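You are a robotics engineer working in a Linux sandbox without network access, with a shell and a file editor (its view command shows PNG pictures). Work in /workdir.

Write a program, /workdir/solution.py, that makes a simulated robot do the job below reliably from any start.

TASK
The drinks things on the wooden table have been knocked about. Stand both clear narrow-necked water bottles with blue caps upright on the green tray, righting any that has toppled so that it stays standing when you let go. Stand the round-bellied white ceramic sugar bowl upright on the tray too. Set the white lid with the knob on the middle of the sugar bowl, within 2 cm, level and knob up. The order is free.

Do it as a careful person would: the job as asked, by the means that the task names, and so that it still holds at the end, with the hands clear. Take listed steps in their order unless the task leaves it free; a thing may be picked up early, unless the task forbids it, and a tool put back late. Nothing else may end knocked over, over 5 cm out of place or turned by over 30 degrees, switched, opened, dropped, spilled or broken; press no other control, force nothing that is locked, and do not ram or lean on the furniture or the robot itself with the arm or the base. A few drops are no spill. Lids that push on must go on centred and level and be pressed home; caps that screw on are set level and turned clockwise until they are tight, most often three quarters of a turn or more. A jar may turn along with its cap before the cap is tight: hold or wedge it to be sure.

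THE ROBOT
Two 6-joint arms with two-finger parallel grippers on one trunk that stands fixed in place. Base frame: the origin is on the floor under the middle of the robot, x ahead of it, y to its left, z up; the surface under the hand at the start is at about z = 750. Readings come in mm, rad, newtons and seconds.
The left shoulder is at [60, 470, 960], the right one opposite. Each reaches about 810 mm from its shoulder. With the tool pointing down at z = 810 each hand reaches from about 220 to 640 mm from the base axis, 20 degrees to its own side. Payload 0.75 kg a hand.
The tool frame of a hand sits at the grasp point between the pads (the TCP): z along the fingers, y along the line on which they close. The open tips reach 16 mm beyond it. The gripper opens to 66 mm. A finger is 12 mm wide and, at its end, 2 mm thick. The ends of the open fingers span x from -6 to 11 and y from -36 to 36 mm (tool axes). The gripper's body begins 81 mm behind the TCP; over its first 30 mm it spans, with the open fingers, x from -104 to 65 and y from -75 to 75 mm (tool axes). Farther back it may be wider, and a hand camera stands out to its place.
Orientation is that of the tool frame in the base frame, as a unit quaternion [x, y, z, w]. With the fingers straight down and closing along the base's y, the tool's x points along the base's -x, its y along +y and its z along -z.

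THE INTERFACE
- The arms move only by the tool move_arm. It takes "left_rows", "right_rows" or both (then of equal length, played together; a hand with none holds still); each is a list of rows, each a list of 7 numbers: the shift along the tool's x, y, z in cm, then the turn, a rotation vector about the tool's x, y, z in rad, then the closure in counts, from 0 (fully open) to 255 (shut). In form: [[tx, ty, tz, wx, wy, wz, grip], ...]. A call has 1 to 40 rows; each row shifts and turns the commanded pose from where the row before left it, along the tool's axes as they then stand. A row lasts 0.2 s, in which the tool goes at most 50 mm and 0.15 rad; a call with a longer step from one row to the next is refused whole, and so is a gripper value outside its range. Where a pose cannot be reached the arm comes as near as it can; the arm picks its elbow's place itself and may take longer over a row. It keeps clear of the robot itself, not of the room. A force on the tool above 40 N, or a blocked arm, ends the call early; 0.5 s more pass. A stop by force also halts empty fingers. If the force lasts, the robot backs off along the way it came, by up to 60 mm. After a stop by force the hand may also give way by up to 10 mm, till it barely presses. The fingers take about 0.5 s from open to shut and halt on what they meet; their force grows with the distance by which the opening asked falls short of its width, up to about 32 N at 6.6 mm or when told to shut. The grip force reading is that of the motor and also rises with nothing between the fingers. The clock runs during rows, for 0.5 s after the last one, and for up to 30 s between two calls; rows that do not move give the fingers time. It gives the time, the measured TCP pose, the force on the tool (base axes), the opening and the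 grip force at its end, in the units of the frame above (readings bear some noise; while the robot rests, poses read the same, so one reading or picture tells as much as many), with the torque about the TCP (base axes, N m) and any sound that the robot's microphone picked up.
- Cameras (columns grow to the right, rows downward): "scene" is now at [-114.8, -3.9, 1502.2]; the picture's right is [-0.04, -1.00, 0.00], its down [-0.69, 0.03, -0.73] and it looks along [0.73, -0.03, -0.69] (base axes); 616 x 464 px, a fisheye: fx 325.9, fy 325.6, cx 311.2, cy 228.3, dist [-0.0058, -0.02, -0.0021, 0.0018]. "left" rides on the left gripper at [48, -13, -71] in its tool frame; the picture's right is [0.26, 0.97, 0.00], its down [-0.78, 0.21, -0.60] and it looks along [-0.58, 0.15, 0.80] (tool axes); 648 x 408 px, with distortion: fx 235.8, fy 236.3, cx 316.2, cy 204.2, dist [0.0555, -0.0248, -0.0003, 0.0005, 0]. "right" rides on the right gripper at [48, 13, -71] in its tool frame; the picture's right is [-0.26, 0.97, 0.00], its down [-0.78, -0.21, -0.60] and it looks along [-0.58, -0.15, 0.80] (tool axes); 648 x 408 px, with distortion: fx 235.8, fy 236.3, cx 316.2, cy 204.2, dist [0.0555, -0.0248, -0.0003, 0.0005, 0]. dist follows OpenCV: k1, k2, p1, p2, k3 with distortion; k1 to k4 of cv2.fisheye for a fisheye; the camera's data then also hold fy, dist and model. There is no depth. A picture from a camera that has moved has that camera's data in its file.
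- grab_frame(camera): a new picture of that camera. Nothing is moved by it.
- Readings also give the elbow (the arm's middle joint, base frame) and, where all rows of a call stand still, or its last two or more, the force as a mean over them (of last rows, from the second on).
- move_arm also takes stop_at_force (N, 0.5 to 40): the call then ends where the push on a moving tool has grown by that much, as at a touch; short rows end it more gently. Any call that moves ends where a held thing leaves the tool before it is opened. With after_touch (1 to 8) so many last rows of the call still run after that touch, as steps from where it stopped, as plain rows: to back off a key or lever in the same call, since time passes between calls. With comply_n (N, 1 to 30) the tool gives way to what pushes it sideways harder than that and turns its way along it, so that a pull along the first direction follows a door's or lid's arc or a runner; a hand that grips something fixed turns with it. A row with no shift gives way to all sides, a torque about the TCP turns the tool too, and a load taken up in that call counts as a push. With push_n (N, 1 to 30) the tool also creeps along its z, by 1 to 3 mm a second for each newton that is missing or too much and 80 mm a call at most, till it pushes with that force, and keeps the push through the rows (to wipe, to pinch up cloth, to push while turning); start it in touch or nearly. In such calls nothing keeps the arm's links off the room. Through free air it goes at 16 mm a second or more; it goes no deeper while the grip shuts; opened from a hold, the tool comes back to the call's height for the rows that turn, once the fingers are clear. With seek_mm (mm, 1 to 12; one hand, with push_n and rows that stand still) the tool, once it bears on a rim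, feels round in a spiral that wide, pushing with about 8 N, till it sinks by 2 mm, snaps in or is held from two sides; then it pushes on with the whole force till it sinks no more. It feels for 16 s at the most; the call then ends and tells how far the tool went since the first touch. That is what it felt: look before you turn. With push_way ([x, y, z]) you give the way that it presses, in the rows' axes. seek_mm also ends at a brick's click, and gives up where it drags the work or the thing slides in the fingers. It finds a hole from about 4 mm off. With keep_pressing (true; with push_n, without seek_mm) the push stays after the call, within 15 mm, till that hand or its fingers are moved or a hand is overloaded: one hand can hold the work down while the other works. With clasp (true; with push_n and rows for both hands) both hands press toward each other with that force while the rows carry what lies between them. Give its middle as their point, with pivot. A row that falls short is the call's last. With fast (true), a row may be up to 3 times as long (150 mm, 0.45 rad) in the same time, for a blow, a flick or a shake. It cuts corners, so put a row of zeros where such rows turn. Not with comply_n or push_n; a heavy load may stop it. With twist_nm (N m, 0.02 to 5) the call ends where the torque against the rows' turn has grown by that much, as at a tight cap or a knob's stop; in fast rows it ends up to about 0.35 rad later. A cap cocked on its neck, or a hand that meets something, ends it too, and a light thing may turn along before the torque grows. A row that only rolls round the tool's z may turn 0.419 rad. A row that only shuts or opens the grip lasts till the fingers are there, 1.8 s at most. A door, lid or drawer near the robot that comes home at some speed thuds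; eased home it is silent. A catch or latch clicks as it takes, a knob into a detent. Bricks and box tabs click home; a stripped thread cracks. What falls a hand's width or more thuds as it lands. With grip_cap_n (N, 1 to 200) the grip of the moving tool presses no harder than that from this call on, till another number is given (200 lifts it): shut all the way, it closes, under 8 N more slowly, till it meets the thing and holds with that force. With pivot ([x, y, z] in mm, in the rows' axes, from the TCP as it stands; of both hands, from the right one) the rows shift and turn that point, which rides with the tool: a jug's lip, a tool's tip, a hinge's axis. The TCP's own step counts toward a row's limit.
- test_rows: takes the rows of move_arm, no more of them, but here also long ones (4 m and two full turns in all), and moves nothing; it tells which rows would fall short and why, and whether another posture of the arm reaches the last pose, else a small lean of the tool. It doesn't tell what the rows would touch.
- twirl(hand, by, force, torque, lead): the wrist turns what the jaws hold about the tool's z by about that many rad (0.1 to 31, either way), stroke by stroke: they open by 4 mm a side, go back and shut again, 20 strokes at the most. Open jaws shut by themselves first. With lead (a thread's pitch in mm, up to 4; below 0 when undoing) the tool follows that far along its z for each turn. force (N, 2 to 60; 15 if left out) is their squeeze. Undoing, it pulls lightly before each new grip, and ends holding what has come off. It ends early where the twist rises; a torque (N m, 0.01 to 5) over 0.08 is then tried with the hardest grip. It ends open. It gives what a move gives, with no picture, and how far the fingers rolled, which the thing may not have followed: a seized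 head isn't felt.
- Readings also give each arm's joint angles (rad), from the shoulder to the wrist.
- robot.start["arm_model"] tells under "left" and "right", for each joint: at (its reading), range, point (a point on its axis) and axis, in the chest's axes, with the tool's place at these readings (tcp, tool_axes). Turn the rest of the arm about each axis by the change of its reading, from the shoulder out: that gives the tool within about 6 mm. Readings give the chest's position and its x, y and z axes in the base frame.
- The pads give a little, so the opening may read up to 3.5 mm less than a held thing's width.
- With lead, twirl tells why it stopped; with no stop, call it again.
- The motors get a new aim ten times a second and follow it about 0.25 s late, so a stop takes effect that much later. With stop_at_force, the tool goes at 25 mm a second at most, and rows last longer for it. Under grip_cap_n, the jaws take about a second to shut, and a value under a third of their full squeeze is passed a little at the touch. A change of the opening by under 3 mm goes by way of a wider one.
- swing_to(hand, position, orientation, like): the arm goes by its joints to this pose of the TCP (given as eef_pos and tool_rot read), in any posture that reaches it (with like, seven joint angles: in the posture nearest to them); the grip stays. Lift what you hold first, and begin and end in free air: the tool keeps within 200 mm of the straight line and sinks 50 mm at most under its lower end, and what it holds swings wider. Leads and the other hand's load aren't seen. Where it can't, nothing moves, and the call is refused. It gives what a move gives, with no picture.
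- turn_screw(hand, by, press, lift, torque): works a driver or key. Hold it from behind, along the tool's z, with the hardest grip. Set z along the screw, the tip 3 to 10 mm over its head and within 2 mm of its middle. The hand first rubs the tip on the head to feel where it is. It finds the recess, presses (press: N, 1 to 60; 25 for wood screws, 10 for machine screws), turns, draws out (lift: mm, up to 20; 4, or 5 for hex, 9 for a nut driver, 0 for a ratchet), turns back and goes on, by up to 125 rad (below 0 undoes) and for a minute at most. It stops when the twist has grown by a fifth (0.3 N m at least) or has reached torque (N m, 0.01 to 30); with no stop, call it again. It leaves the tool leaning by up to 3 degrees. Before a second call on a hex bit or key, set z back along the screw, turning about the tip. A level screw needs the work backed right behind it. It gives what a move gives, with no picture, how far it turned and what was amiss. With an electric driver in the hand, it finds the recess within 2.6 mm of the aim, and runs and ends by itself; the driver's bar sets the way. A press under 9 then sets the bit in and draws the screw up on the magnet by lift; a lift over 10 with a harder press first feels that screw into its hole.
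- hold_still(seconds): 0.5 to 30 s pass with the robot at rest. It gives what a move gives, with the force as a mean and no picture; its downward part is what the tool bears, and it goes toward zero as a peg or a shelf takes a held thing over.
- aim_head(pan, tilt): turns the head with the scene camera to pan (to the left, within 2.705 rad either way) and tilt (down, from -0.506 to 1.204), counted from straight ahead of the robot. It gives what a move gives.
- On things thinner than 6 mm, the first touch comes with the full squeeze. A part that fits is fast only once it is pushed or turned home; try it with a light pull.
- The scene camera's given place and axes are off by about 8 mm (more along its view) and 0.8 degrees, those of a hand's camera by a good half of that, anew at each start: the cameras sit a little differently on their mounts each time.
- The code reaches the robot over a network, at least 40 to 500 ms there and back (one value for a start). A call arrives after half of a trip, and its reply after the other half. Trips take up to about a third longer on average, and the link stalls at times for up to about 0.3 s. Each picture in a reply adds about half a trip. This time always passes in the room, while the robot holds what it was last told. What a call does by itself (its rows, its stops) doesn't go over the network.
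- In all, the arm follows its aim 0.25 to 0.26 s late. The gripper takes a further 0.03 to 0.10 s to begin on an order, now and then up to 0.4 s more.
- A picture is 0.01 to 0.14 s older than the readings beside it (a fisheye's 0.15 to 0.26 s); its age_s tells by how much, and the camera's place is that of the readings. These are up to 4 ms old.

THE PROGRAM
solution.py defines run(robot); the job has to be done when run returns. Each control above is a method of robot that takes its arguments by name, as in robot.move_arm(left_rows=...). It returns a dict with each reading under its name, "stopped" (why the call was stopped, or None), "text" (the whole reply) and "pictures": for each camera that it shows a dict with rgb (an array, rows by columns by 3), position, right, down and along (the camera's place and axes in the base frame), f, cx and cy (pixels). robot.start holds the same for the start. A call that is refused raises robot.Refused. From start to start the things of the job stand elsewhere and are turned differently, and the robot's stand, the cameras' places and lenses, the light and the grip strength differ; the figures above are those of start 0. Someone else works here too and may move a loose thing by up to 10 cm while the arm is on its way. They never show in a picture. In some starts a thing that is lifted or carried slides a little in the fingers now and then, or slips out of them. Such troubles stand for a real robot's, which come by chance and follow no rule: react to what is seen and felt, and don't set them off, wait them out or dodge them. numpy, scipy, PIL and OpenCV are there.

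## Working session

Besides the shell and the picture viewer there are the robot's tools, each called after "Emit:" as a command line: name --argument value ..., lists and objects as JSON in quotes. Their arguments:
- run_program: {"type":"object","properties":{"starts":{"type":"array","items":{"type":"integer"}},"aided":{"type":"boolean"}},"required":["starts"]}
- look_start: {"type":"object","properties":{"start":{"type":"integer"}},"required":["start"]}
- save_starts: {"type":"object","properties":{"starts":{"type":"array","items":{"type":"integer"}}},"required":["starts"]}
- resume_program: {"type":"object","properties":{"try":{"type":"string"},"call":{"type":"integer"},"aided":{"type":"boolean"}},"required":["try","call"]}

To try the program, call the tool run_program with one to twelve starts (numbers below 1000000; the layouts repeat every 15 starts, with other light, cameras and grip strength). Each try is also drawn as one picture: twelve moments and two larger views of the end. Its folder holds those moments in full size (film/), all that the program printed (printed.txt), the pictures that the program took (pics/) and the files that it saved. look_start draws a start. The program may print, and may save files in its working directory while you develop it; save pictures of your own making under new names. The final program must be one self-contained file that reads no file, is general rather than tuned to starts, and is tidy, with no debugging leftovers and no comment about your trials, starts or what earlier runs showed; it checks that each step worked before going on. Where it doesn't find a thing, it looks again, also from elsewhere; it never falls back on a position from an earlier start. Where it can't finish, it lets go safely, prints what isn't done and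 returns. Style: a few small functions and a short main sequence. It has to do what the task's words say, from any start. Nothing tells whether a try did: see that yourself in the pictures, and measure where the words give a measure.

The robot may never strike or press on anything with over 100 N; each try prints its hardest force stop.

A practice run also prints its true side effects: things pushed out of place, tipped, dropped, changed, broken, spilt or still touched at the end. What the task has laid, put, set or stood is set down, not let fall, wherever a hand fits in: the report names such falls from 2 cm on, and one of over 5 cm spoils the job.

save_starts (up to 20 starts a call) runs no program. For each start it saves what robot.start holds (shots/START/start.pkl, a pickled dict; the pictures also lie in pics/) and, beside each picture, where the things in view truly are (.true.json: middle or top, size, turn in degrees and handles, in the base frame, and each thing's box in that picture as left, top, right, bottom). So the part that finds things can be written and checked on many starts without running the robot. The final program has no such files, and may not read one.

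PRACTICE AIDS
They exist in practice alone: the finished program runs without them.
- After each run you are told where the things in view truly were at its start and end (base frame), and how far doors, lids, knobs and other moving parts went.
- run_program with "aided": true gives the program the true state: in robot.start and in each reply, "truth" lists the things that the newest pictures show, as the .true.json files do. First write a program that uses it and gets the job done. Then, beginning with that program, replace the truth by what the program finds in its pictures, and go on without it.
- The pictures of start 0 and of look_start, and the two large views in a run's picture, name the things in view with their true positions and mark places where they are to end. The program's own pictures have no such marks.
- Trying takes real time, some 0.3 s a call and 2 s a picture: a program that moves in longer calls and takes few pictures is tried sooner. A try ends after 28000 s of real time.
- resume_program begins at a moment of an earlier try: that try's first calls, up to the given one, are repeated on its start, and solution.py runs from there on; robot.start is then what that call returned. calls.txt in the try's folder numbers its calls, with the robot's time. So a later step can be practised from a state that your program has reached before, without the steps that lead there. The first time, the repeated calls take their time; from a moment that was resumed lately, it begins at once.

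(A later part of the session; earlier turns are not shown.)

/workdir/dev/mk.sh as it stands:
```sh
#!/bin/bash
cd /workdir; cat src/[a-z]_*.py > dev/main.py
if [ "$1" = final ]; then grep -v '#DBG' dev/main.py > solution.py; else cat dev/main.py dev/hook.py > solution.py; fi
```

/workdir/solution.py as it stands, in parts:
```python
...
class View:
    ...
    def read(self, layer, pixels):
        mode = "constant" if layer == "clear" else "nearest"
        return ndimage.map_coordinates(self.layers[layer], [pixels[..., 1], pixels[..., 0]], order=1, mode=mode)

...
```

```bash
cd /workdir; grep -v -E 'carry|missing' runs/025_start410/out.txt | cut -c1-150 | head -80; grep -A9 '^move lid' runs/025_start414/out.txt | head -12| cut -c1-150; grep -h 'over seat' runs/025_*/out.txt | awk '{print $3}' | tr '\n' ' '
```

```text
calib [[-0.5, -1.1, 1.8, -2.1, -1.9, 1.7], [1.1, -0.6, 1.2, -2.5, 1.2, 3.8]] [95, 100, 93, 99, 97, 96, 92]
survey tray[600, 172, 750]0.79 bowl[271, 258, 750]0.91 lid[344, 43, 750]0.83 bottle[320, -350, 960]0.92 bottle[333, -207, 782]0.76
move bowl left pitch 0.35 side 1 to [520. 290. 754.]
  see bowl [-1.6  3.5 -1.5] 0.92 [-0.4  0.3 57. ] err [-0.1 -0.1 -1.3]
  see bowl None err [-0.4 -0.6 -0.1]
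Trying again: the bowl is not where it was
survey tray[600, 172, 750]0.80 bowl[344, 209, 750]0.89 lid[344, 43, 750]0.83 bottle[320, -350, 960]0.92 bottle[334, -207, 782]0.76
move bowl left pitch 0.35 side -1 to [520. 290. 754.]
  see bowl [-2.8  1.1 -0. ] 0.95 [ 0.   0.3 57. ] err [-1.1  0.1 -0.3]
  see bowl [-0.3  1.   0.2] 0.90 [-0.1  0.2 57. ] err [-0.3  0.2  1. ]
  see bowl [-0.1 -0.3  0.5] 0.81 [-0.5  0.5 57. ] err [-0.1  0.3 -1.3]
  gripped 4.1 err [0.3 1.9 2.4]
  path: lift 22.0 unreachable 0 n 20
  tray [0.5 0.2 0. ] 0.73 0.7100959873974988
    down [ 1.6  0.9  0.6  2.3  5.9  8.7 12.8] [ 0.6  4.2 12.8]
    released [-0.7  1.3  1. ]
survey tray[601, 172, 750]0.79 bowl[530, 290, 750]1.07 lid[344, 43, 750]0.83 bottle[320, -350, 960]0.91 bottle[333, -207, 782]0.76
move lid left pitch 0.49 side 0 to [530. 290. 808.]
  see lid [-4.4  1.5  1.5] 0.99 [-0.   1.1 57. ] err [0.  0.4 0.5]
  see lid [0.1 0.  0.3] 0.97 [ 0.   1.2 57. ] err [-0.2  1.2  0.1]
  see lid [ 0.4  0.5 -0.2] 0.86 [ 0.2  0.8 57. ] err [ 0.9 -1.6 -1.6]
  gripped 18.7 err [ 1.8 -0.1  0.4]
  path: lift 22.0 unreachable 0 n 20
STOP left [ -0.9 464.  811.    0.5   0. ] 371.0 t: stopped in row 6 (left hand): the held thi
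Trying again: the left arm stopped short: stopped in row 6 (left hand): the held thing left the tool; the commanded pose is now the measured one
    released [-1.1  0.5  0.3]
survey tray[600, 172, 750]0.78 bowl[531, 290, 750]1.07 lid[348, 87, 750]0.90 bottle[320, -350, 960]0.91 bottle[333, -207, 782]0.77
move lid left pitch 0.4 side 0 to [531. 290. 808.]
  see lid [-3.3  1.2  1.6] 0.98 [-0.2  1.4 57. ] err [0.4 0.1 0. ]
  see lid [-1.   0.6 -0.3] 0.98 [-0.   1.3 57. ] err [ 0.1  1.  -0.1]
  see lid [0.4 0.4 0.6] 0.89 [-0.   0.9 57. ] err [ 0.2 -0.3 -0.3]
  gripped 18.2 err [-0.1  1.2  0.7]
  path: lift 22.0 unreachable 0 n 16
  lid in hand [ 0.1 -0.1 -3.4] [-0.4  1.4 57. ] 0.84 bowl [524.7 287.2 753.5] 0.85
    down [ 0.   1.   2.5  6.2  9.1 13.9] [-0.2  3.3 13.9]
    over seat 2.4
    released [ 0.3 -0.7 -0.7]
  see lid [-3.6 -5.1  4.6] 0.94 [-0.1  0.1 57. ] err [ 0.2 -1.7 -1. ]
survey tray[601, 172, 750]0.79 bowl[532, 290, 750]1.09 lid[532, 290, 808]inf bottle[320, -350, 960]0.91 bottle[333, -207, 782]0.76
move bottle right pitch 1.05 side 0 to [290. 150. 750.]
  see bottle [ 1.1  0.5 -4.9] 0.98 [ 0.7 -0.5 57. ] err [ 1.2  0.2 -0.3]
  see bottle [-1.3 -0.7  0.3] 0.96 [ 0.4 -0.4 57. ] err [0.3 0.2 0.1]
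  see bottle [0.2 0.5 0.7] 0.91 [ 0.6 -0.5 57. ] err [-0.6  0.9  0.3]
  gripped 29.2 err [-0.2  0.8  0.5]
  path: lift 10.0 unreachable 0 n 51
  tray [-0.6 -3.6  0. ] 0.58 0.5696316256501498
    down [1.  1.1 0.3 3.2 6.2 9.8] [-3.1  1.9  9.8]
    released [-2.2  0.7  1.2]
survey tray[601, 172, 750]0.75 bowl[532, 290, 750]1.09 lid[532, 290, 808]inf bottle[306, 141, 960]0.94 bottle[334, -207, 782]0.78
move bottle left pitch 0.8 side 0 to [660. 300. 754.]
  see bottle [-1.7  2.9 -2.5] 0.94 [ 0.7 -0.2 57. ] err [-0.6  0.   0.2]
  see bottle [-0.2  1.1 -0.1] 0.97 [ 1.1 -0.3 57. ] err [-0.1  0.2 -1.3]
  see bottle [-0.6 -0.1  0.9] 0.97 [ 0.4  0.7 57. ] err [ 0.5  0.4 -0.6]
  gripped 29.9 err [ 0.8 -0.4 -0.7]
  path: lift 22.0 unreachable 0 n 42
  tray [0.1 0.5 0. ] 0.72 0.7245734779607733
    down [-1.6 -2.1 -0.9  2.8  6.9 11.2] [-0.6  3.3 11.2]
    released [ 0.3  0.7 -0.5]
survey tray[601, 172, 750]0.75 bowl[532, 290, 750]1.01 lid[532, 290, 808]inf bottle[662, 308, 959]0.92 bottle[334, -207, 782]0.78
move bottle right pitch 0.25 side 0 to [290.  90. 750.]
  see bottle [-1.1  2.3  1. ] 0.97 [  1.5 -57.   -0.1] err [-0.7  0.   0.8]
  see bottle [-0.5  0.1  0.6] 0.75 [  1.  -57.    0.6] err [-0.3  0.6 -1. ]
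  see bottle [-0.7  0.6  1.2] 0.88 [  1.3 -57.   -0.7] err [ 0.5 -0.6 -0.2]
  gripped 29.9 err [0.4 0.4 0.4]
STOP right [  0.7 494.9 809.    0.6   1.6] 382.0 rt: stopped in row 7 (right hand): the held t
Trying again: the right arm stopped short: stopped in row 7 (right hand): the held thing left the tool; the commanded pose is now the measured one
    released [1.5 0.9 0.7]
survey tray[601, 169, 750]0.68 bowl[532, 290, 750]1.02 lid[532, 290, 808]inf bottle[662, 308, 959]0.92 bottle[490, -117, 782]0.46
move bottle right pitch 0.5 side 0 to [290. 150. 750.]
  see bottle [-5.8  6.4  5.1] 0.84 [ 33.4 -46.2  -2. ] err [ 1.  -0.3  0.8]
  see bottle [ 1.1 -0.4 -1.7] 0.90 [ 32.9 -46.5  -1.7] err [ 0.4 -0.7 -0.6]
  see bottle [ 0.3  0.7 -0.7] 0.80 [ 32.2 -47.   -1.2] err [-0.7  1.2 -0.6]
  gripped 30.1 err [-1.   0.5  0. ]
  pivot -9 43.0 21.0
  pivot -5 42.0 37.0
  tray [ 4.5 10.3  0. ] 0.57 0.5629714455071811
    down [-1.2 -2.2 -2.7  2.   5.2 10. ] [ 0.1  1.7 10. ]
    released [ 0.4 -0.2 -0.8]
survey tray[606, 180, 750]0.76 bowl[536, 297, 750]0.96 lid[536, 297, 808]inf bottle[290, 129, 960]0.95 bottle[667, 316, 959]0.87
move bottle left pitch 0.8 side 0 to [540. 160. 754.]
move lid left pitch 0.49 side 0 to [548. 270. 808.]
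  see lid [-3.4  2.3  0.3] 0.98 [-0.   0.6 57. ] err [-1.3 -0.4 -0.4]
  see lid [0.9 1.1 0.6] 0.96 [-0.2  0.7 57. ] err [1.1 0.5 0.4]
  see lid [-0.5  0.8 -0.2] 0.86 [ 0.3  0.4 57. ] err [ 0.3 -0.9 -0.4]
  gripped 18.5 err [ 0.7 -0.9  0.1]
  path: lift 22.0 unreachable 0 n 17
    carry 18.5 [ 0.1 -0.6 -0.6] F [  9. -10.  -9.] D 335.0 sag 0
    carry 18.5 [-0.7  0.7 -0.2] F [ 8. -7. -9.] D 329.0 sag 0
STOP left [ -0.7 438.2 812.3   0.5   0. ] 345.0 t: stopped in row 7 (left hand): the held thi
Trying again: the left arm stopped short: stopped in row 7 (left hand): the held thing left the tool; the commanded pose is now the measured one
--
move lid left pitch 0.4 side 0 to [548. 269. 808.]
1.4 1.1 1.4 5.2 -0.8 2.4 2.3 4.6 4.3 0.6 2.2 0.6 
```

```bash
cd /workdir; dev/mk.sh final; cp solution.py dev/final_v2.py; md5sum solution.py; wc -l solution.py; awk 'length>120' solution.py | wc -l; grep -n -E 'DBG|print\(|open\(|pickle|truth' solution.py; python -m pyflakes solution.py 2>&1 | head; python - <<'E'
import ast,re
s=open('/workdir/solution.py').read(); t=ast.parse(s)
names=[n.name for n in ast.walk(t) if isinstance(n,(ast.FunctionDef,ast.ClassDef))]+[x.id for n in t.body if isinstance(n,ast.Assign) for tt in n.targets for x in ast.walk(tt) if isinstance(x,ast.Name)]
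print('unused:',[n for n in names if len(re.findall(r'\b'+n+r'\b',s))<2])
E
diff dev/final_v1.py solution.py | grep -c '^[<>]'; rm -rf runs/024_*/pics runs/020_*/pics
```

```text
429892d69251bff6b5f0712983b7c14c  solution.py
1211 solution.py
0
1195:            print(f"Trying again: {trouble}")
1211:        print(f"Not done: {fault}")
python3.13: No module named pyflakes
unused: ['run']
73
```

Emit:
run_program --starts '[500,501,502,503,504,505,506,507,508,509,510,511]'

```text
start 500: the program ran to its end; ended at 749 s after 393 calls; force stops 0; side effects: none; picture: runs/026_start500/film.png
truly, at the start (base frame, mm): water bottle middle [340.0, -100.0, 782.0], turned 1.0 degrees; canteen tray top [608.0, 179.0, 754.0], turned -86.0 degrees; water bottle middle [331.0, -347.0, 856.0], turned -164.0 degrees; sugar bowl middle [276.0, 264.0, 782.0], turned -23.0 degrees; sugar bowl lid middle [351.0, 48.0, 768.0], turned -90.0 degrees; lid middle [343.0, -203.0, 782.0], turned 1.0 degrees; lid middle [331.0, -347.0, 960.0], turned -165.0 degrees; cup lid middle [478.0, -240.0, 765.0], turned -68.0 degrees; cup lid middle [478.0, -240.0, 759.0], turned 75.0 degrees; cup lid middle [481.0, -302.0, 782.0], turned -161.0 degrees; paper cup middle [270.0, 490.0, 805.0], turned -110.0 degrees; cup lid middle [567.0, -266.0, 771.0], turned -166.0 degrees; cup lid middle [609.0, -183.0, 765.0], turned -143.0 degrees; cup lid middle [478.0, -335.0, 759.0], turned 123.0 degrees; cup lid middle [609.0, -183.0, 759.0], turned 141.0 degrees; near box clip middle [624.0, 552.0, 911.0], turned to -0.0 degrees (shut 0.0, open 100.0)
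truly, at the end (base frame, mm): water bottle middle [551.0, 156.0, 860.0], turned 92.0 degrees; canteen tray top [608.0, 179.0, 754.0], turned -86.0 degrees; water bottle middle [673.0, 322.0, 860.0], turned -77.0 degrees; sugar bowl middle [542.0, 294.0, 786.0], turned -4.0 degrees; sugar bowl lid middle [543.0, 294.0, 830.0], turned -65.0 degrees; small basket lid middle [500.0, 696.0, 1036.0], turned -88.0 degrees; paper cup middle [270.0, 490.0, 805.0], turned -110.0 degrees; small lidded basket middle [500.0, 696.0, 992.0], turned -88.0 degrees; medium basket lid middle [500.0, 688.0, 948.0], turned -94.0 degrees; paper cup middle [250.0, 650.0, 805.0], turned -90.0 degrees; medium lidded basket middle [500.0, 688.0, 898.0], turned -94.0 degrees; near box clip middle [624.0, 552.0, 911.0], turned to -0.0 degrees (shut 0.0, open 100.0); large basket lid middle [500.0, 680.0, 849.0], turned -87.0 degrees; cup lid middle [478.0, -535.0, 765.0], turned -110.0 degrees; cup lid middle [478.0, -535.0, 759.0], turned -83.0 degrees; cup lid middle [481.0, -302.0, 782.0], turned -161.0 degrees
truly, parts that move: near box clip turns from 0 (shut) to 100 (open) degrees: -0 at the start, -0 to -0 on the way, -0 at the end
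Trying again: the left arm stopped short: stopped in row 3 (left hand): the held thing left the tool; the commanded pose is now the measured one

start 501: the program ran to its end; ended at 689 s after 377 calls; force stops 0; side effects: none; picture: runs/026_start501/film.png
truly, at the start (base frame, mm): water bottle middle [340.0, -50.0, 782.0], turned 1.0 degrees; canteen tray top [648.0, 127.0, 754.0], turned -2.0 degrees; water bottle middle [230.0, -199.0, 856.0], turned 146.0 degrees; sugar bowl middle [382.0, 380.0, 782.0], turned 61.0 degrees; sugar bowl lid middle [351.0, 98.0, 768.0], turned -90.0 degrees; lid middle [230.0, -199.0, 960.0], turned 146.0 degrees; lid middle [343.0, -153.0, 782.0], turned 1.0 degrees; cup lid middle [478.0, -190.0, 765.0], turned -68.0 degrees; cup lid middle [478.0, -190.0, 759.0], turned 75.0 degrees; cup lid middle [481.0, -252.0, 782.0], turned -161.0 degrees; cup lid middle [609.0, -133.0, 765.0], turned -143.0 degrees; cup lid middle [567.0, -216.0, 771.0], turned -166.0 degrees; cup lid middle [609.0, -133.0, 759.0], turned 141.0 degrees; cup lid middle [478.0, -285.0, 759.0], turned 123.0 degrees; cup lid middle [582.0, -274.0, 799.0], turned -157.0 degrees; cup lid middle [590.0, -238.0, 759.0], turned -179.0 degrees
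truly, at the end (base frame, mm): water bottle middle [518.0, 52.0, 860.0], turned 93.0 degrees; canteen tray top [648.0, 127.0, 754.0], turned -2.0 degrees; water bottle middle [675.0, 189.0, 860.0], turned -177.0 degrees; sugar bowl middle [532.0, 195.0, 786.0], turned 44.0 degrees; sugar bowl lid middle [533.0, 194.0, 830.0], turned -70.0 degrees; paper cup middle [270.0, 540.0, 805.0], turned -110.0 degrees; small basket lid middle [500.0, 746.0, 1036.0], turned -88.0 degrees; small lidded basket middle [500.0, 746.0, 992.0], turned -88.0 degrees; medium basket lid middle [500.0, 738.0, 948.0], turned -94.0 degrees; paper cup middle [250.0, 700.0, 805.0], turned -90.0 degrees; medium lidded basket middle [500.0, 738.0, 898.0], turned -94.0 degrees; cup lid middle [478.0, -485.0, 765.0], turned -110.0 degrees; near box clip middle [624.0, 602.0, 911.0], turned to -0.0 degrees (shut 0.0, open 100.0); cup lid middle [478.0, -485.0, 759.0], turned -83.0 degrees; cup lid middle [507.0, -578.0, 782.0], turned -75.0 degrees; cup lid middle [560.0, -510.0, 801.0], turned -154.0 degrees
truly, parts that move: near box clip turns from 0 (shut) to 100 (open) degrees: -0 at the start, -0 to -0 on the way, -0 at the end

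start 502: the program ran to its end; ended at 826 s after 402 calls; force stops 0; side effects: none; picture: runs/026_start502/film.png
truly, at the start (base frame, mm): water bottle middle [390.0, -50.0, 782.0], turned 1.0 degrees; canteen tray top [674.0, 204.0, 754.0], turned 90.0 degrees; water bottle middle [270.0, -234.0, 856.0], turned 84.0 degrees; sugar bowl middle [320.0, 309.0, 782.0], turned 112.0 degrees; sugar bowl lid middle [401.0, 98.0, 768.0], turned -90.0 degrees; lid middle [270.0, -234.0, 960.0], turned 84.0 degrees; lid middle [393.0, -153.0, 782.0], turned 1.0 degrees; paper cup middle [320.0, 540.0, 805.0], turned -110.0 degrees; cup lid middle [528.0, -190.0, 765.0], turned -68.0 degrees; cup lid middle [528.0, -190.0, 759.0], turned 75.0 degrees; cup lid middle [531.0, -252.0, 782.0], turned -161.0 degrees; cup lid middle [617.0, -216.0, 771.0], turned -166.0 degrees; cup lid middle [659.0, -133.0, 765.0], turned -143.0 degrees; cup lid middle [528.0, -285.0, 759.0], turned 123.0 degrees; cup lid middle [659.0, -133.0, 759.0], turned 141.0 degrees; near box clip middle [674.0, 602.0, 911.0], turned to -0.0 degrees (shut 0.0, open 100.0)
truly, at the end (base frame, mm): water bottle middle [751.0, 334.0, 860.0], turned 97.0 degrees; canteen tray top [674.0, 204.0, 754.0], turned 90.0 degrees; water bottle middle [613.0, 186.0, 860.0], turned 129.0 degrees; sugar bowl middle [606.0, 329.0, 786.0], turned 126.0 degrees; sugar bowl lid middle [607.0, 329.0, 830.0], turned -59.0 degrees; paper cup middle [320.0, 540.0, 805.0], turned -110.0 degrees; small basket lid middle [550.0, 746.0, 1036.0], turned -88.0 degrees; small lidded basket middle [550.0, 746.0, 992.0], turned -88.0 degrees; paper cup middle [300.0, 700.0, 805.0], turned -90.0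 degrees; medium basket lid middle [550.0, 738.0, 948.0], turned -94.0 degrees; cup lid middle [528.0, -485.0, 765.0], turned -110.0 degrees; cup lid middle [528.0, -485.0, 759.0], turned -83.0 degrees; medium lidded basket middle [550.0, 738.0, 898.0], turned -94.0 degrees; cup lid middle [557.0, -578.0, 782.0], turned -75.0 degrees
truly, parts that move: near box clip turns from 0 (shut) to 100 (open) degrees: -0 at the start, -0 to -0 on the way, -0 at the end

start 503: the program ran to its end; ended at 736 s after 394 calls; force stops 0; side effects: none; picture: runs/026_start503/film.png
truly, at the start (base frame, mm): water bottle middle [390.0, 0.0, 782.0], turned 1.0 degrees; canteen tray top [708.0, 190.0, 754.0], turned 4.0 degrees; water bottle middle [264.0, -202.0, 856.0], turned -99.0 degrees; sugar bowl middle [312.0, 398.0, 782.0], turned 140.0 degrees; sugar bowl lid middle [401.0, 148.0, 768.0], turned -90.0 degrees; lid middle [264.0, -202.0, 960.0], turned -99.0 degrees; lid middle [393.0, -103.0, 782.0], turned 1.0 degrees; paper cup middle [320.0, 590.0, 805.0], turned -110.0 degrees; cup lid middle [528.0, -140.0, 765.0], turned -68.0 degrees; cup lid middle [528.0, -140.0, 759.0], turned 75.0 degrees; cup lid middle [531.0, -202.0, 782.0], turned -161.0 degrees; cup lid middle [528.0, -235.0, 759.0], turned 123.0 degrees; near box clip middle [674.0, 652.0, 911.0], turned to -0.0 degrees (shut 0.0, open 100.0); cup lid middle [617.0, -166.0, 771.0], turned -166.0 degrees; cup lid middle [659.0, -83.0, 765.0], turned -143.0 degrees; cup lid middle [659.0, -83.0, 759.0], turned 141.0 degrees
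truly, at the end (base frame, mm): water bottle middle [636.0, 123.0, 860.0], turned 85.0 degrees; canteen tray top [708.0, 190.0, 754.0], turned 4.0 degrees; water bottle middle [732.0, 265.0, 860.0], turned -47.0 degrees; sugar bowl middle [587.0, 246.0, 786.0], turned 135.0 degrees; sugar bowl lid middle [587.0, 246.0, 830.0], turned -70.0 degrees; paper cup middle [320.0, 590.0, 805.0], turned -110.0 degrees; small basket lid middle [550.0, 796.0, 1036.0], turned -88.0 degrees; paper cup middle [300.0, 750.0, 805.0], turned -90.0 degrees; small lidded basket middle [550.0, 796.0, 992.0], turned -88.0 degrees; cup lid middle [528.0, -435.0, 765.0], turned -110.0 degrees; cup lid middle [557.0, -528.0, 782.0], turned -75.0 degrees; cup lid middle [528.0, -435.0, 759.0], turned -83.0 degrees; medium basket lid middle [550.0, 788.0, 948.0], turned -94.0 degrees
truly, parts that move: near box clip turns from 0 (shut) to 100 (open) degrees: -0 at the start, -0 to -0 on the way, -0 at the end
Trying again: the bowl is not where it was

start 504: the program ran to its end; ended at 726 s after 368 calls; force stops 0; side effects: none; picture: runs/026_start504/film.png
truly, at the start (base frame, mm): water bottle middle [340.0, 0.0, 782.0], turned 1.0 degrees; canteen tray top [678.0, 219.0, 754.0], turned -173.0 degrees; water bottle middle [272.0, -43.0, 856.0], turned -72.0 degrees; sugar bowl middle [274.0, 359.0, 782.0], turned -7.0 degrees; sugar bowl lid middle [351.0, 148.0, 768.0], turned -90.0 degrees; lid middle [272.0, -43.0, 960.0], turned -72.0 degrees; lid middle [343.0, -103.0, 782.0], turned 1.0 degrees; cup lid middle [478.0, -140.0, 765.0], turned -68.0 degrees; cup lid middle [478.0, -140.0, 759.0], turned 75.0 degrees; paper cup middle [270.0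, 590.0, 805.0], turned -110.0 degrees; near box clip middle [624.0, 652.0, 911.0], turned to -0.0 degrees (shut 0.0, open 100.0); cup lid middle [481.0, -202.0, 782.0], turned -161.0 degrees; small basket lid middle [500.0, 796.0, 1036.0], turned -88.0 degrees; small lidded basket middle [500.0, 796.0, 992.0], turned -88.0 degrees; cup lid middle [478.0, -235.0, 759.0], turned 123.0 degrees; medium basket lid middle [500.0, 788.0, 948.0], turned -94.0 degrees
truly, at the end (base frame, mm): water bottle middle [628.0, 148.0, 860.0], turned 95.0 degrees; canteen tray top [678.0, 219.0, 754.0], turned -173.0 degrees; water bottle middle [704.0, 286.0, 860.0], turned -19.0 degrees; sugar bowl middle [557.0, 263.0, 786.0], turned -8.0 degrees; sugar bowl lid middle [557.0, 263.0, 830.0], turned -67.0 degrees; paper cup middle [270.0, 590.0, 805.0], turned -110.0 degrees; small basket lid middle [500.0, 796.0, 1036.0], turned -88.0 degrees; cup lid middle [478.0, -435.0, 765.0], turned -110.0 degrees; cup lid middle [507.0, -528.0, 782.0], turned -75.0 degrees; cup lid middle [478.0, -435.0, 759.0], turned -83.0 degrees; small lidded basket middle [500.0, 796.0, 992.0], turned -88.0 degrees; cup lid middle [478.0, -551.0, 759.0], turned -41.0 degrees; cup lid middle [560.0, -460.0, 801.0], turned -154.0 degrees; medium basket lid middle [500.0, 788.0, 948.0], turned -94.0 degrees; near box clip middle [624.0, 652.0, 911.0], turned to -0.0 degrees (shut 0.0, open 100.0); cup lid middle [558.0, -406.0, 783.0], turned 76.0 degrees
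truly, parts that move: near box clip turns from 0 (shut) to 100 (open) degrees: -0 at the start, -0 to -0 on the way, -0 at the end

start 505: the program ran to its end; ended at 723 s after 357 calls; force stops 0; side effects: none; picture: runs/026_start505/film.png
truly, at the start (base frame, mm): water bottle middle [343.0, -49.0, 782.0], turned 2.0 degrees; canteen tray top [664.0, 148.0, 754.0], turned -7.0 degrees; water bottle middle [318.0, -188.0, 856.0], turned -96.0 degrees; sugar bowl middle [315.0, 279.0, 782.0], turned 28.0 degrees; sugar bowl lid middle [351.0, 98.0, 768.0], turned -90.0 degrees; lid middle [318.0, -188.0, 960.0], turned -96.0 degrees; lid middle [347.0, -153.0, 782.0], turned 2.0 degrees; cup lid middle [478.0, -190.0, 765.0], turned -68.0 degrees; cup lid middle [478.0, -190.0, 759.0], turned 75.0 degrees; paper cup middle [270.0, 540.0, 805.0], turned -110.0 degrees; cup lid middle [481.0, -252.0, 782.0], turned -161.0 degrees; cup lid middle [478.0, -285.0, 759.0], turned 123.0 degrees; cup lid middle [567.0, -216.0, 771.0], turned -166.0 degrees; cup lid middle [609.0, -133.0, 765.0], turned -143.0 degrees; cup lid middle [609.0, -133.0, 759.0], turned 141.0 degrees; cup lid middle [582.0, -274.0, 799.0], turned -157.0 degrees
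truly, at the end (base frame, mm): water bottle middle [532.0, 97.0, 860.0], turned 78.0 degrees; canteen tray top [664.0, 148.0, 754.0], turned -7.0 degrees; water bottle middle [698.0, 201.0, 860.0], turned -41.0 degrees; sugar bowl middle [556.0, 227.0, 786.0], turned 38.0 degrees; sugar bowl lid middle [557.0, 226.0, 830.0], turned -67.0 degrees; paper cup middle [270.0, 540.0, 805.0], turned -110.0 degrees; small basket lid middle [500.0, 746.0, 1036.0], turned -88.0 degrees; small lidded basket middle [500.0, 746.0, 992.0], turned -88.0 degrees; medium basket lid middle [500.0, 738.0, 948.0], turned -94.0 degrees; paper cup middle [250.0, 700.0, 805.0], turned -90.0 degrees; cup lid middle [478.0, -485.0, 765.0], turned -110.0 degrees; cup lid middle [478.0, -485.0, 759.0], turned -83.0 degrees; medium lidded basket middle [500.0, 738.0, 898.0], turned -94.0 degrees; near box clip middle [624.0, 602.0, 911.0], turned to -0.0 degrees (shut 0.0, open 100.0); cup lid middle [507.0, -578.0, 782.0], turned -75.0 degrees; cup lid middle [560.0, -510.0, 801.0], turned -154.0 degrees
truly, parts that move: near box clip turns from 0 (shut) to 100 (open) degrees: -0 at the start, -0 to -0 on the way, -0 at the end

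start 506: the program ran to its end; ended at 828 s after 399 calls; force stops 0; side effects: none; picture: runs/026_start506/film.png
truly, at the start (base frame, mm): water bottle middle [416.0, -50.0, 782.0], turned -170.0 degrees; canteen tray top [714.0, 215.0, 754.0], turned -176.0 degrees; water bottle middle [366.0, -139.0, 856.0], turned 165.0 degrees; sugar bowl middle [300.0, 385.0, 782.0], turned -44.0 degrees; sugar bowl lid middle [401.0, 100.0, 768.0], turned -91.0 degrees; lid middle [366.0, -139.0, 960.0], turned 165.0 degrees; lid middle [435.0, -152.0, 782.0], turned -170.0 degrees; cup lid middle [528.0, -190.0, 765.0], turned -68.0 degrees; cup lid middle [528.0, -190.0, 759.0], turned 75.0 degrees; cup lid middle [531.0, -252.0, 782.0], turned -161.0 degrees; paper cup middle [320.0, 540.0, 805.0], turned -110.0 degrees; cup lid middle [528.0, -285.0, 759.0], turned 123.0 degrees; cup lid middle [617.0, -216.0, 771.0], turned -166.0 degrees; cup lid middle [659.0, -133.0, 765.0], turned -143.0 degrees; cup lid middle [659.0, -133.0, 759.0], turned 141.0 degrees; cup lid middle [632.0, -274.0, 799.0], turned -157.0 degrees
truly, at the end (base frame, mm): water bottle middle [652.0, 143.0, 860.0], turned 68.0 degrees; canteen tray top [714.0, 215.0, 754.0], turned -176.0 degrees; water bottle middle [727.0, 283.0, 860.0], turned -134.0 degrees; sugar bowl middle [591.0, 269.0, 786.0], turned -51.0 degrees; sugar bowl lid middle [592.0, 268.0, 830.0], turned -66.0 degrees; paper cup middle [320.0, 540.0, 805.0], turned -110.0 degrees; small basket lid middle [550.0, 746.0, 1036.0], turned -88.0 degrees; small lidded basket middle [550.0, 746.0, 992.0], turned -88.0 degrees; paper cup middle [300.0, 700.0, 805.0], turned -90.0 degrees; medium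 basket lid middle [550.0, 738.0, 948.0], turned -94.0 degrees; cup lid middle [528.0, -485.0, 765.0], turned -110.0 degrees; cup lid middle [528.0, -485.0, 759.0], turned -83.0 degrees; medium lidded basket middle [550.0, 738.0, 898.0], turned -94.0 degrees; cup lid middle [557.0, -578.0, 782.0], turned -75.0 degrees
truly, parts that move: near box clip turns from 0 (shut) to 100 (open) degrees: -0 at the start, -0 to -0 on the way, -0 at the end

start 507: the program ran to its end; ended at 917 s after 461 calls; force stops 14, the hardest at 40 N; side effects: none; picture: runs/026_start507/film.png
truly, at the start (base frame, mm): water bottle middle [347.0, -49.0, 781.0], turned 3.0 degrees; canteen tray top [660.0, 206.0, 754.0], turned -105.0 degrees; water bottle middle [305.0, -133.0, 856.0], turned -105.0 degrees; sugar bowl middle [274.0, 417.0, 782.0], turned 68.0 degrees; sugar bowl lid middle [351.0, 98.0, 768.0], turned -90.0 degrees; lid middle [305.0, -133.0, 960.0], turned -105.0 degrees; lid middle [352.0, -153.0, 781.0], turned 3.0 degrees; cup lid middle [478.0, -190.0, 765.0], turned -68.0 degrees; cup lid middle [478.0, -190.0, 759.0], turned 75.0 degrees; cup lid middle [481.0, -252.0, 782.0], turned -161.0 degrees; cup lid middle [609.0, -133.0, 765.0], turned -143.0 degrees; paper cup middle [270.0, 540.0, 805.0], turned -110.0 degrees; cup lid middle [609.0, -133.0, 759.0], turned 141.0 degrees; cup lid middle [567.0, -216.0, 771.0], turned -166.0 degrees; cup lid middle [478.0, -285.0, 759.0], turned 123.0 degrees; cup lid middle [582.0, -274.0, 799.0], turned -157.0 degrees
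truly, at the end (base frame, mm): water bottle middle [452.0, 145.0, 799.0], turned 63.0 degrees; canteen tray top [660.0, 206.0, 754.0], turned -105.0 degrees; water bottle middle [613.0, 212.0, 860.0], turned -66.0 degrees; sugar bowl middle [627.0, 333.0, 786.0], turned 73.0 degrees; sugar bowl lid middle [627.0, 332.0, 830.0], turned -53.0 degrees; paper cup middle [270.0, 540.0, 805.0], turned -110.0 degrees; small basket lid middle [500.0, 746.0, 1036.0], turned -88.0 degrees; small lidded basket middle [500.0, 746.0, 992.0], turned -88.0 degrees; medium basket lid middle [500.0, 738.0, 948.0], turned -94.0 degrees; paper cup middle [250.0, 700.0, 805.0], turned -90.0 degrees; medium lidded basket middle [500.0, 738.0, 898.0], turned -94.0 degrees; near box clip middle [624.0, 602.0, 911.0], turned to -0.0 degrees (shut 0.0, open 100.0); cup lid middle [478.0, -485.0, 765.0], turned -110.0 degrees; cup lid middle [478.0, -485.0, 759.0], turned -83.0 degrees; cup lid middle [507.0, -578.0, 782.0], turned -75.0 degrees; cup lid middle [560.0, -510.0, 801.0], turned -154.0 degrees
truly, parts that move: near box clip turns from 0 (shut) to 100 (open) degrees: -0 at the start, -0 to -0 on the way, -0 at the end
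Trying again: the right arm stopped short: stopped in row 1 (right hand): the force on the tool passed its limit at 40 N (the readings are from after the stop); the commanded pose is now the measured one
Trying again: the right arm stopped short: stopped in row 4 (right hand): the force on the tool passed its limit at 40 N (the readings are from after the stop); the commanded pose is now the measured one
Not done: the bottle at [574. 117. 782.] is not in its place

start 508: the program ran to its end; ended at 776 s after 370 calls; force stops 0; side effects: none; picture: runs/026_start508/film.png
truly, at the start (base frame, mm): water bottle middle [340.0, 0.0, 782.0], turned 1.0 degrees; canteen tray top [591.0, 245.0, 754.0], turned -89.0 degrees; water bottle middle [300.0, -200.0, 856.0], turned 179.0 degrees; sugar bowl middle [282.0, 337.0, 782.0], turned 120.0 degrees; sugar bowl lid middle [351.0, 148.0, 768.0], turned -90.0 degrees; lid middle [300.0, -200.0, 960.0], turned 179.0 degrees; lid middle [343.0, -103.0, 782.0], turned 1.0 degrees; cup lid middle [478.0, -140.0, 765.0], turned -68.0 degrees; cup lid middle [478.0, -140.0, 759.0], turned 75.0 degrees; cup lid middle [481.0, -202.0, 782.0], turned -161.0 degrees; paper cup middle [270.0, 590.0, 805.0], turned -110.0 degrees; cup lid middle [478.0, -235.0, 759.0], turned 123.0 degrees; cup lid middle [567.0, -166.0, 771.0], turned -166.0 degrees; cup lid middle [609.0, -83.0, 765.0], turned -143.0 degrees; cup lid middle [609.0, -83.0, 759.0], turned 141.0 degrees; canteen tray middle [591.0, 245.0, 761.0], turned -89.0 degrees
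truly, at the end (base frame, mm): water bottle middle [530.0, 227.0, 860.0], turned 90.0 degrees; canteen tray top [591.0, 245.0, 754.0], turned -89.0 degrees; water bottle middle [672.0, 378.0, 860.0], turned -115.0 degrees; sugar bowl middle [527.0, 366.0, 786.0], turned 137.0 degrees; sugar bowl lid middle [527.0, 366.0, 830.0], turned -57.0 degrees; paper cup middle [270.0, 590.0, 805.0], turned -110.0 degrees; lid middle [530.0, 227.0, 964.0], turned 90.0 degrees; small basket lid middle [500.0, 796.0, 1036.0], turned -88.0 degrees; cup lid middle [478.0, -435.0, 765.0], turned -110.0 degrees; cup lid middle [507.0, -528.0, 782.0], turned -75.0 degrees; cup lid middle [478.0, -435.0, 759.0], turned -83.0 degrees; small lidded basket middle [500.0, 796.0, 992.0], turned -88.0 degrees; cup lid middle [478.0, -551.0, 759.0], turned -41.0 degrees; cup lid middle [560.0, -460.0, 801.0], turned -154.0 degrees; lid middle [672.0, 378.0, 964.0], turned -115.0 degrees; medium basket lid middle [500.0, 788.0, 948.0], turned -94.0 degrees
truly, parts that move: near box clip turns from 0 (shut) to 100 (open) degrees: -0 at the start, -0 to -0 on the way, -0 at the end

start 509: the program ran to its end; ended at 788 s after 384 calls; force stops 0; side effects: none; picture: runs/026_start509/film.png
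truly, at the start (base frame, mm): water bottle middle [340.0, -100.0, 782.0], turned 1.0 degrees; canteen tray top [691.0, 201.0, 754.0], turned -1.0 degrees; water bottle middle [298.0, -360.0, 856.0], turned -89.0 degrees; sugar bowl middle [303.0, 251.0, 782.0], turned 119.0 degrees; sugar bowl lid middle [351.0, 48.0, 768.0], turned -90.0 degrees; lid middle [343.0, -203.0, 782.0], turned 1.0 degrees; lid middle [298.0, -360.0, 960.0], turned -89.0 degrees; paper cup middle [270.0, 490.0, 805.0], turned -110.0 degrees; cup lid middle [478.0, -240.0, 765.0], turned -68.0 degrees; cup lid middle [478.0, -240.0, 759.0], turned 75.0 degrees; cup lid middle [481.0, -302.0, 782.0], turned -161.0 degrees; near box clip middle [624.0, 552.0, 911.0], turned to -0.0 degrees (shut 0.0, open 100.0)
truly, at the end (base frame, mm): water bottle middle [571.0, 144.0, 860.0], turned 107.0 degrees; canteen tray top [691.0, 201.0, 754.0], turned -1.0 degrees; water bottle middle [705.0, 275.0, 860.0], turned -2.0 degrees; sugar bowl middle [578.0, 272.0, 786.0], turned 138.0 degrees; sugar bowl lid middle [579.0, 272.0, 830.0], turned -58.0 degrees; small basket lid middle [500.0, 696.0, 1036.0], turned -88.0 degrees; small lidded basket middle [500.0, 696.0, 992.0], turned -88.0 degrees; paper cup middle [270.0, 490.0, 805.0], turned -110.0 degrees; medium basket lid middle [500.0, 688.0, 948.0], turned -94.0 degrees; paper cup middle [250.0, 650.0, 805.0], turned -90.0 degrees; medium lidded basket middle [500.0, 688.0, 898.0], turned -94.0 degrees; near box clip middle [624.0, 552.0, 911.0], turned to -0.0 degrees (shut 0.0, open 100.0); cup lid middle [478.0, -535.0, 765.0], turned -110.0 degrees; large basket lid middle [500.0, 680.0, 849.0], turned -87.0 degrees; cup lid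 middle [478.0, -535.0, 759.0], turned -83.0 degrees; cup lid middle [560.0, -560.0, 801.0], turned -154.0 degrees
truly, parts that move: near box clip turns from 0 (shut) to 100 (open) degrees: -0 at the start, -0 to -0 on the way, -0 at the end

start 510: the program ran to its end; ended at 836 s after 420 calls; force stops 0; side effects: none; picture: runs/026_start510/film.png
truly, at the start (base frame, mm): water bottle middle [340.0, -50.0, 782.0], turned 1.0 degrees; canteen tray top [702.0, 209.0, 754.0], turned 96.0 degrees; water bottle middle [314.0, -265.0, 856.0], turned 145.0 degrees; sugar bowl middle [409.0, 275.0, 782.0], turned -71.0 degrees; sugar bowl lid middle [351.0, 98.0, 768.0], turned -90.0 degrees; lid middle [314.0, -265.0, 960.0], turned 145.0 degrees; lid middle [343.0, -153.0, 782.0], turned 1.0 degrees; cup lid middle [478.0, -190.0, 765.0], turned -68.0 degrees; cup lid middle [478.0, -190.0, 759.0], turned 75.0 degrees; cup lid middle [481.0, -252.0, 782.0], turned -161.0 degrees; cup lid middle [567.0, -216.0, 771.0], turned -166.0 degrees; cup lid middle [478.0, -285.0, 759.0], turned 123.0 degrees; cup lid middle [609.0, -133.0, 765.0], turned -143.0 degrees; cup lid middle [609.0, -133.0, 759.0], turned 141.0 degrees; cup lid middle [582.0, -274.0, 799.0], turned -157.0 degrees; cup lid middle [590.0, -238.0, 759.0], turned -179.0 degrees
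truly, at the end (base frame, mm): water bottle middle [721.0, 350.0, 860.0], turned 123.0 degrees; canteen tray top [702.0, 209.0, 754.0], turned 96.0 degrees; water bottle middle [642.0, 199.0, 860.0], turned -158.0 degrees; sugar bowl middle [616.0, 330.0, 786.0], turned -71.0 degrees; sugar bowl lid middle [617.0, 329.0, 830.0], turned -57.0 degrees; paper cup middle [270.0, 540.0, 805.0], turned -110.0 degrees; small basket lid middle [500.0, 746.0, 1036.0], turned -88.0 degrees; small lidded basket middle [500.0, 746.0, 992.0], turned -88.0 degrees; medium basket lid middle [500.0, 738.0, 948.0], turned -94.0 degrees; cup lid middle [478.0, -485.0, 765.0], turned -110.0 degrees; paper cup middle [250.0, 700.0, 805.0], turned -90.0 degrees; cup lid middle [478.0, -485.0, 759.0], turned -83.0 degrees; medium lidded basket middle [500.0, 738.0, 898.0], turned -94.0 degrees; cup lid middle [507.0, -578.0, 782.0], turned -75.0 degrees; near box clip middle [625.0, 601.0, 911.0], turned to -0.0 degrees (shut 0.0, open 100.0); cup lid middle [560.0, -510.0, 801.0], turned -154.0 degrees
truly, parts that move: near box clip turns from 0 (shut) to 100 (open) degrees: -0 at the start, -0 to -0 on the way, -0 at the end
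Trying again: the bowl is not where it was

start 511: the program ran to its end; ended at 676 s after 369 calls; force stops 0; side effects: none; picture: runs/026_start511/film.png
truly, at the start (base frame, mm): water bottle middle [340.0, -50.0, 782.0], turned 1.0 degrees; canteen tray top [582.0, 230.0, 754.0], turned 90.0 degrees; water bottle middle [281.0, -176.0, 856.0], turned 42.0 degrees; sugar bowl middle [308.0, 323.0, 782.0], turned 153.0 degrees; sugar bowl lid middle [351.0, 98.0, 768.0], turned -90.0 degrees; lid middle [281.0, -176.0, 960.0], turned 42.0 degrees; lid middle [343.0, -153.0, 782.0], turned 1.0 degrees; cup lid middle [478.0, -190.0, 765.0], turned -68.0 degrees; cup lid middle [478.0, -190.0, 759.0], turned 75.0 degrees; cup lid middle [481.0, -252.0, 782.0], turned -161.0 degrees; cup lid middle [567.0, -216.0, 771.0], turned -166.0 degrees; cup lid middle [609.0, -133.0, 765.0], turned -143.0 degrees; cup lid middle [478.0, -285.0, 759.0], turned 123.0 degrees; cup lid middle [609.0, -133.0, 759.0], turned 141.0 degrees; paper cup middle [270.0, 540.0, 805.0], turned -110.0 degrees; small basket lid middle [500.0, 746.0, 1036.0], turned -88.0 degrees
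truly, at the end (base frame, mm): water bottle middle [514.0, 212.0, 860.0], turned 103.0 degrees; canteen tray top [582.0, 230.0, 754.0], turned 90.0 degrees; water bottle middle [670.0, 363.0, 860.0], turned 98.0 degrees; sugar bowl middle [521.0, 350.0, 786.0], turned 161.0 degrees; sugar bowl lid middle [522.0, 350.0, 830.0], turned -57.0 degrees; paper cup middle [270.0, 540.0, 805.0], turned -110.0 degrees; small basket lid middle [500.0, 746.0, 1036.0], turned -88.0 degrees; small lidded basket middle [500.0, 746.0, 992.0], turned -88.0 degrees; lid middle [514.0, 212.0, 964.0], turned 103.0 degrees; medium basket lid middle [500.0, 738.0, 948.0], turned -94.0 degrees; cup lid middle [478.0, -485.0, 765.0], turned -110.0 degrees; paper cup middle [250.0, 700.0, 805.0], turned -90.0 degrees; cup lid middle [478.0, -485.0, 759.0], turned -83.0 degrees; medium lidded basket middle [500.0, 738.0, 898.0], turned -94.0 degrees; near box clip middle [624.0, 602.0, 911.0], turned to -0.0 degrees (shut 0.0, open 100.0); cup lid middle [507.0, -578.0, 782.0], turned -75.0 degrees
truly, parts that move: near box clip turns from 0 (shut) to 100 (open) degrees: -0 at the start, -0 to -0 on the way, -0 at the end
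```

View /workdir/runs/026_start507/film.png

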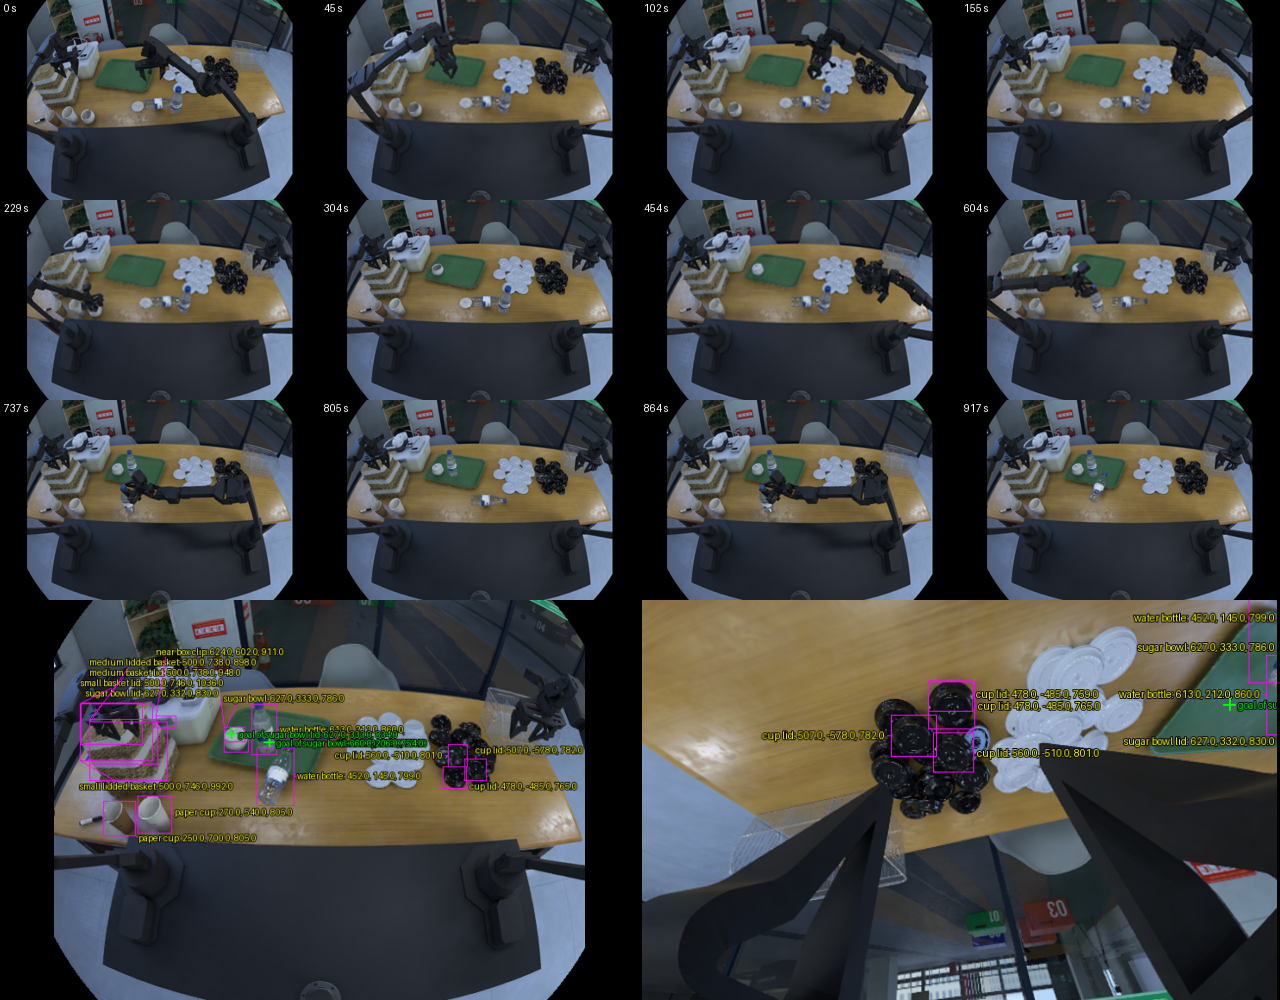

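```bash
cd /workdir; dev/mk.sh
```

```text
(no output)
```

Emit:
run_program --starts '[507]' --aided true

```text
start 507: the program ran to its end; ended at 905 s after 445 calls; force stops 0; side effects: none; picture: runs/027_start507/film.png
truly, at the start (base frame, mm): water bottle middle [347.0, -49.0, 781.0], turned 3.0 degrees; canteen tray top [660.0, 206.0, 754.0], turned -105.0 degrees; water bottle middle [305.0, -133.0, 856.0], turned -105.0 degrees; sugar bowl middle [274.0, 417.0, 782.0], turned 68.0 degrees; sugar bowl lid middle [351.0, 98.0, 768.0], turned -90.0 degrees; lid middle [305.0, -133.0, 960.0], turned -105.0 degrees; lid middle [352.0, -153.0, 781.0], turned 3.0 degrees; cup lid middle [478.0, -190.0, 765.0], turned -68.0 degrees; cup lid middle [478.0, -190.0, 759.0], turned 75.0 degrees; cup lid middle [481.0, -252.0, 782.0], turned -161.0 degrees; cup lid middle [609.0, -133.0, 765.0], turned -143.0 degrees; paper cup middle [270.0, 540.0, 805.0], turned -110.0 degrees; cup lid middle [609.0, -133.0, 759.0], turned 141.0 degrees; cup lid middle [567.0, -216.0, 771.0], turned -166.0 degrees; cup lid middle [478.0, -285.0, 759.0], turned 123.0 degrees; cup lid middle [582.0, -274.0, 799.0], turned -157.0 degrees
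truly, at the end (base frame, mm): water bottle middle [750.0, 304.0, 860.0], turned 105.0 degrees; canteen tray top [660.0, 206.0, 754.0], turned -105.0 degrees; water bottle middle [593.0, 195.0, 860.0], turned -62.0 degrees; sugar bowl middle [624.0, 333.0, 786.0], turned 75.0 degrees; sugar bowl lid middle [625.0, 333.0, 830.0], turned -52.0 degrees; paper cup middle [270.0, 540.0, 805.0], turned -110.0 degrees; small basket lid middle [500.0, 746.0, 1036.0], turned -88.0 degrees; small lidded basket middle [500.0, 746.0, 992.0], turned -88.0 degrees; medium basket lid middle [500.0, 738.0, 948.0], turned -94.0 degrees; cup lid middle [478.0, -485.0, 765.0], turned -110.0 degrees; paper cup middle [250.0, 700.0, 805.0], turned -90.0 degrees; near box clip middle [624.0, 602.0, 911.0], turned to -0.0 degrees (shut 0.0, open 100.0); medium lidded basket middle [500.0, 738.0, 898.0], turned -94.0 degrees; cup lid middle [478.0, -485.0, 759.0], turned -83.0 degrees; cup lid middle [507.0, -578.0, 782.0], turned -75.0 degrees; cup lid middle [560.0, -510.0, 801.0], turned -154.0 degrees
truly, parts that move: near box clip turns from 0 (shut) to 100 (open) degrees: -0 at the start, -0 to -0 on the way, -0 at the end
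moves|['bowll', 'lidl', 'bottr', 'bottl', 'bottr', 'bottl']
```

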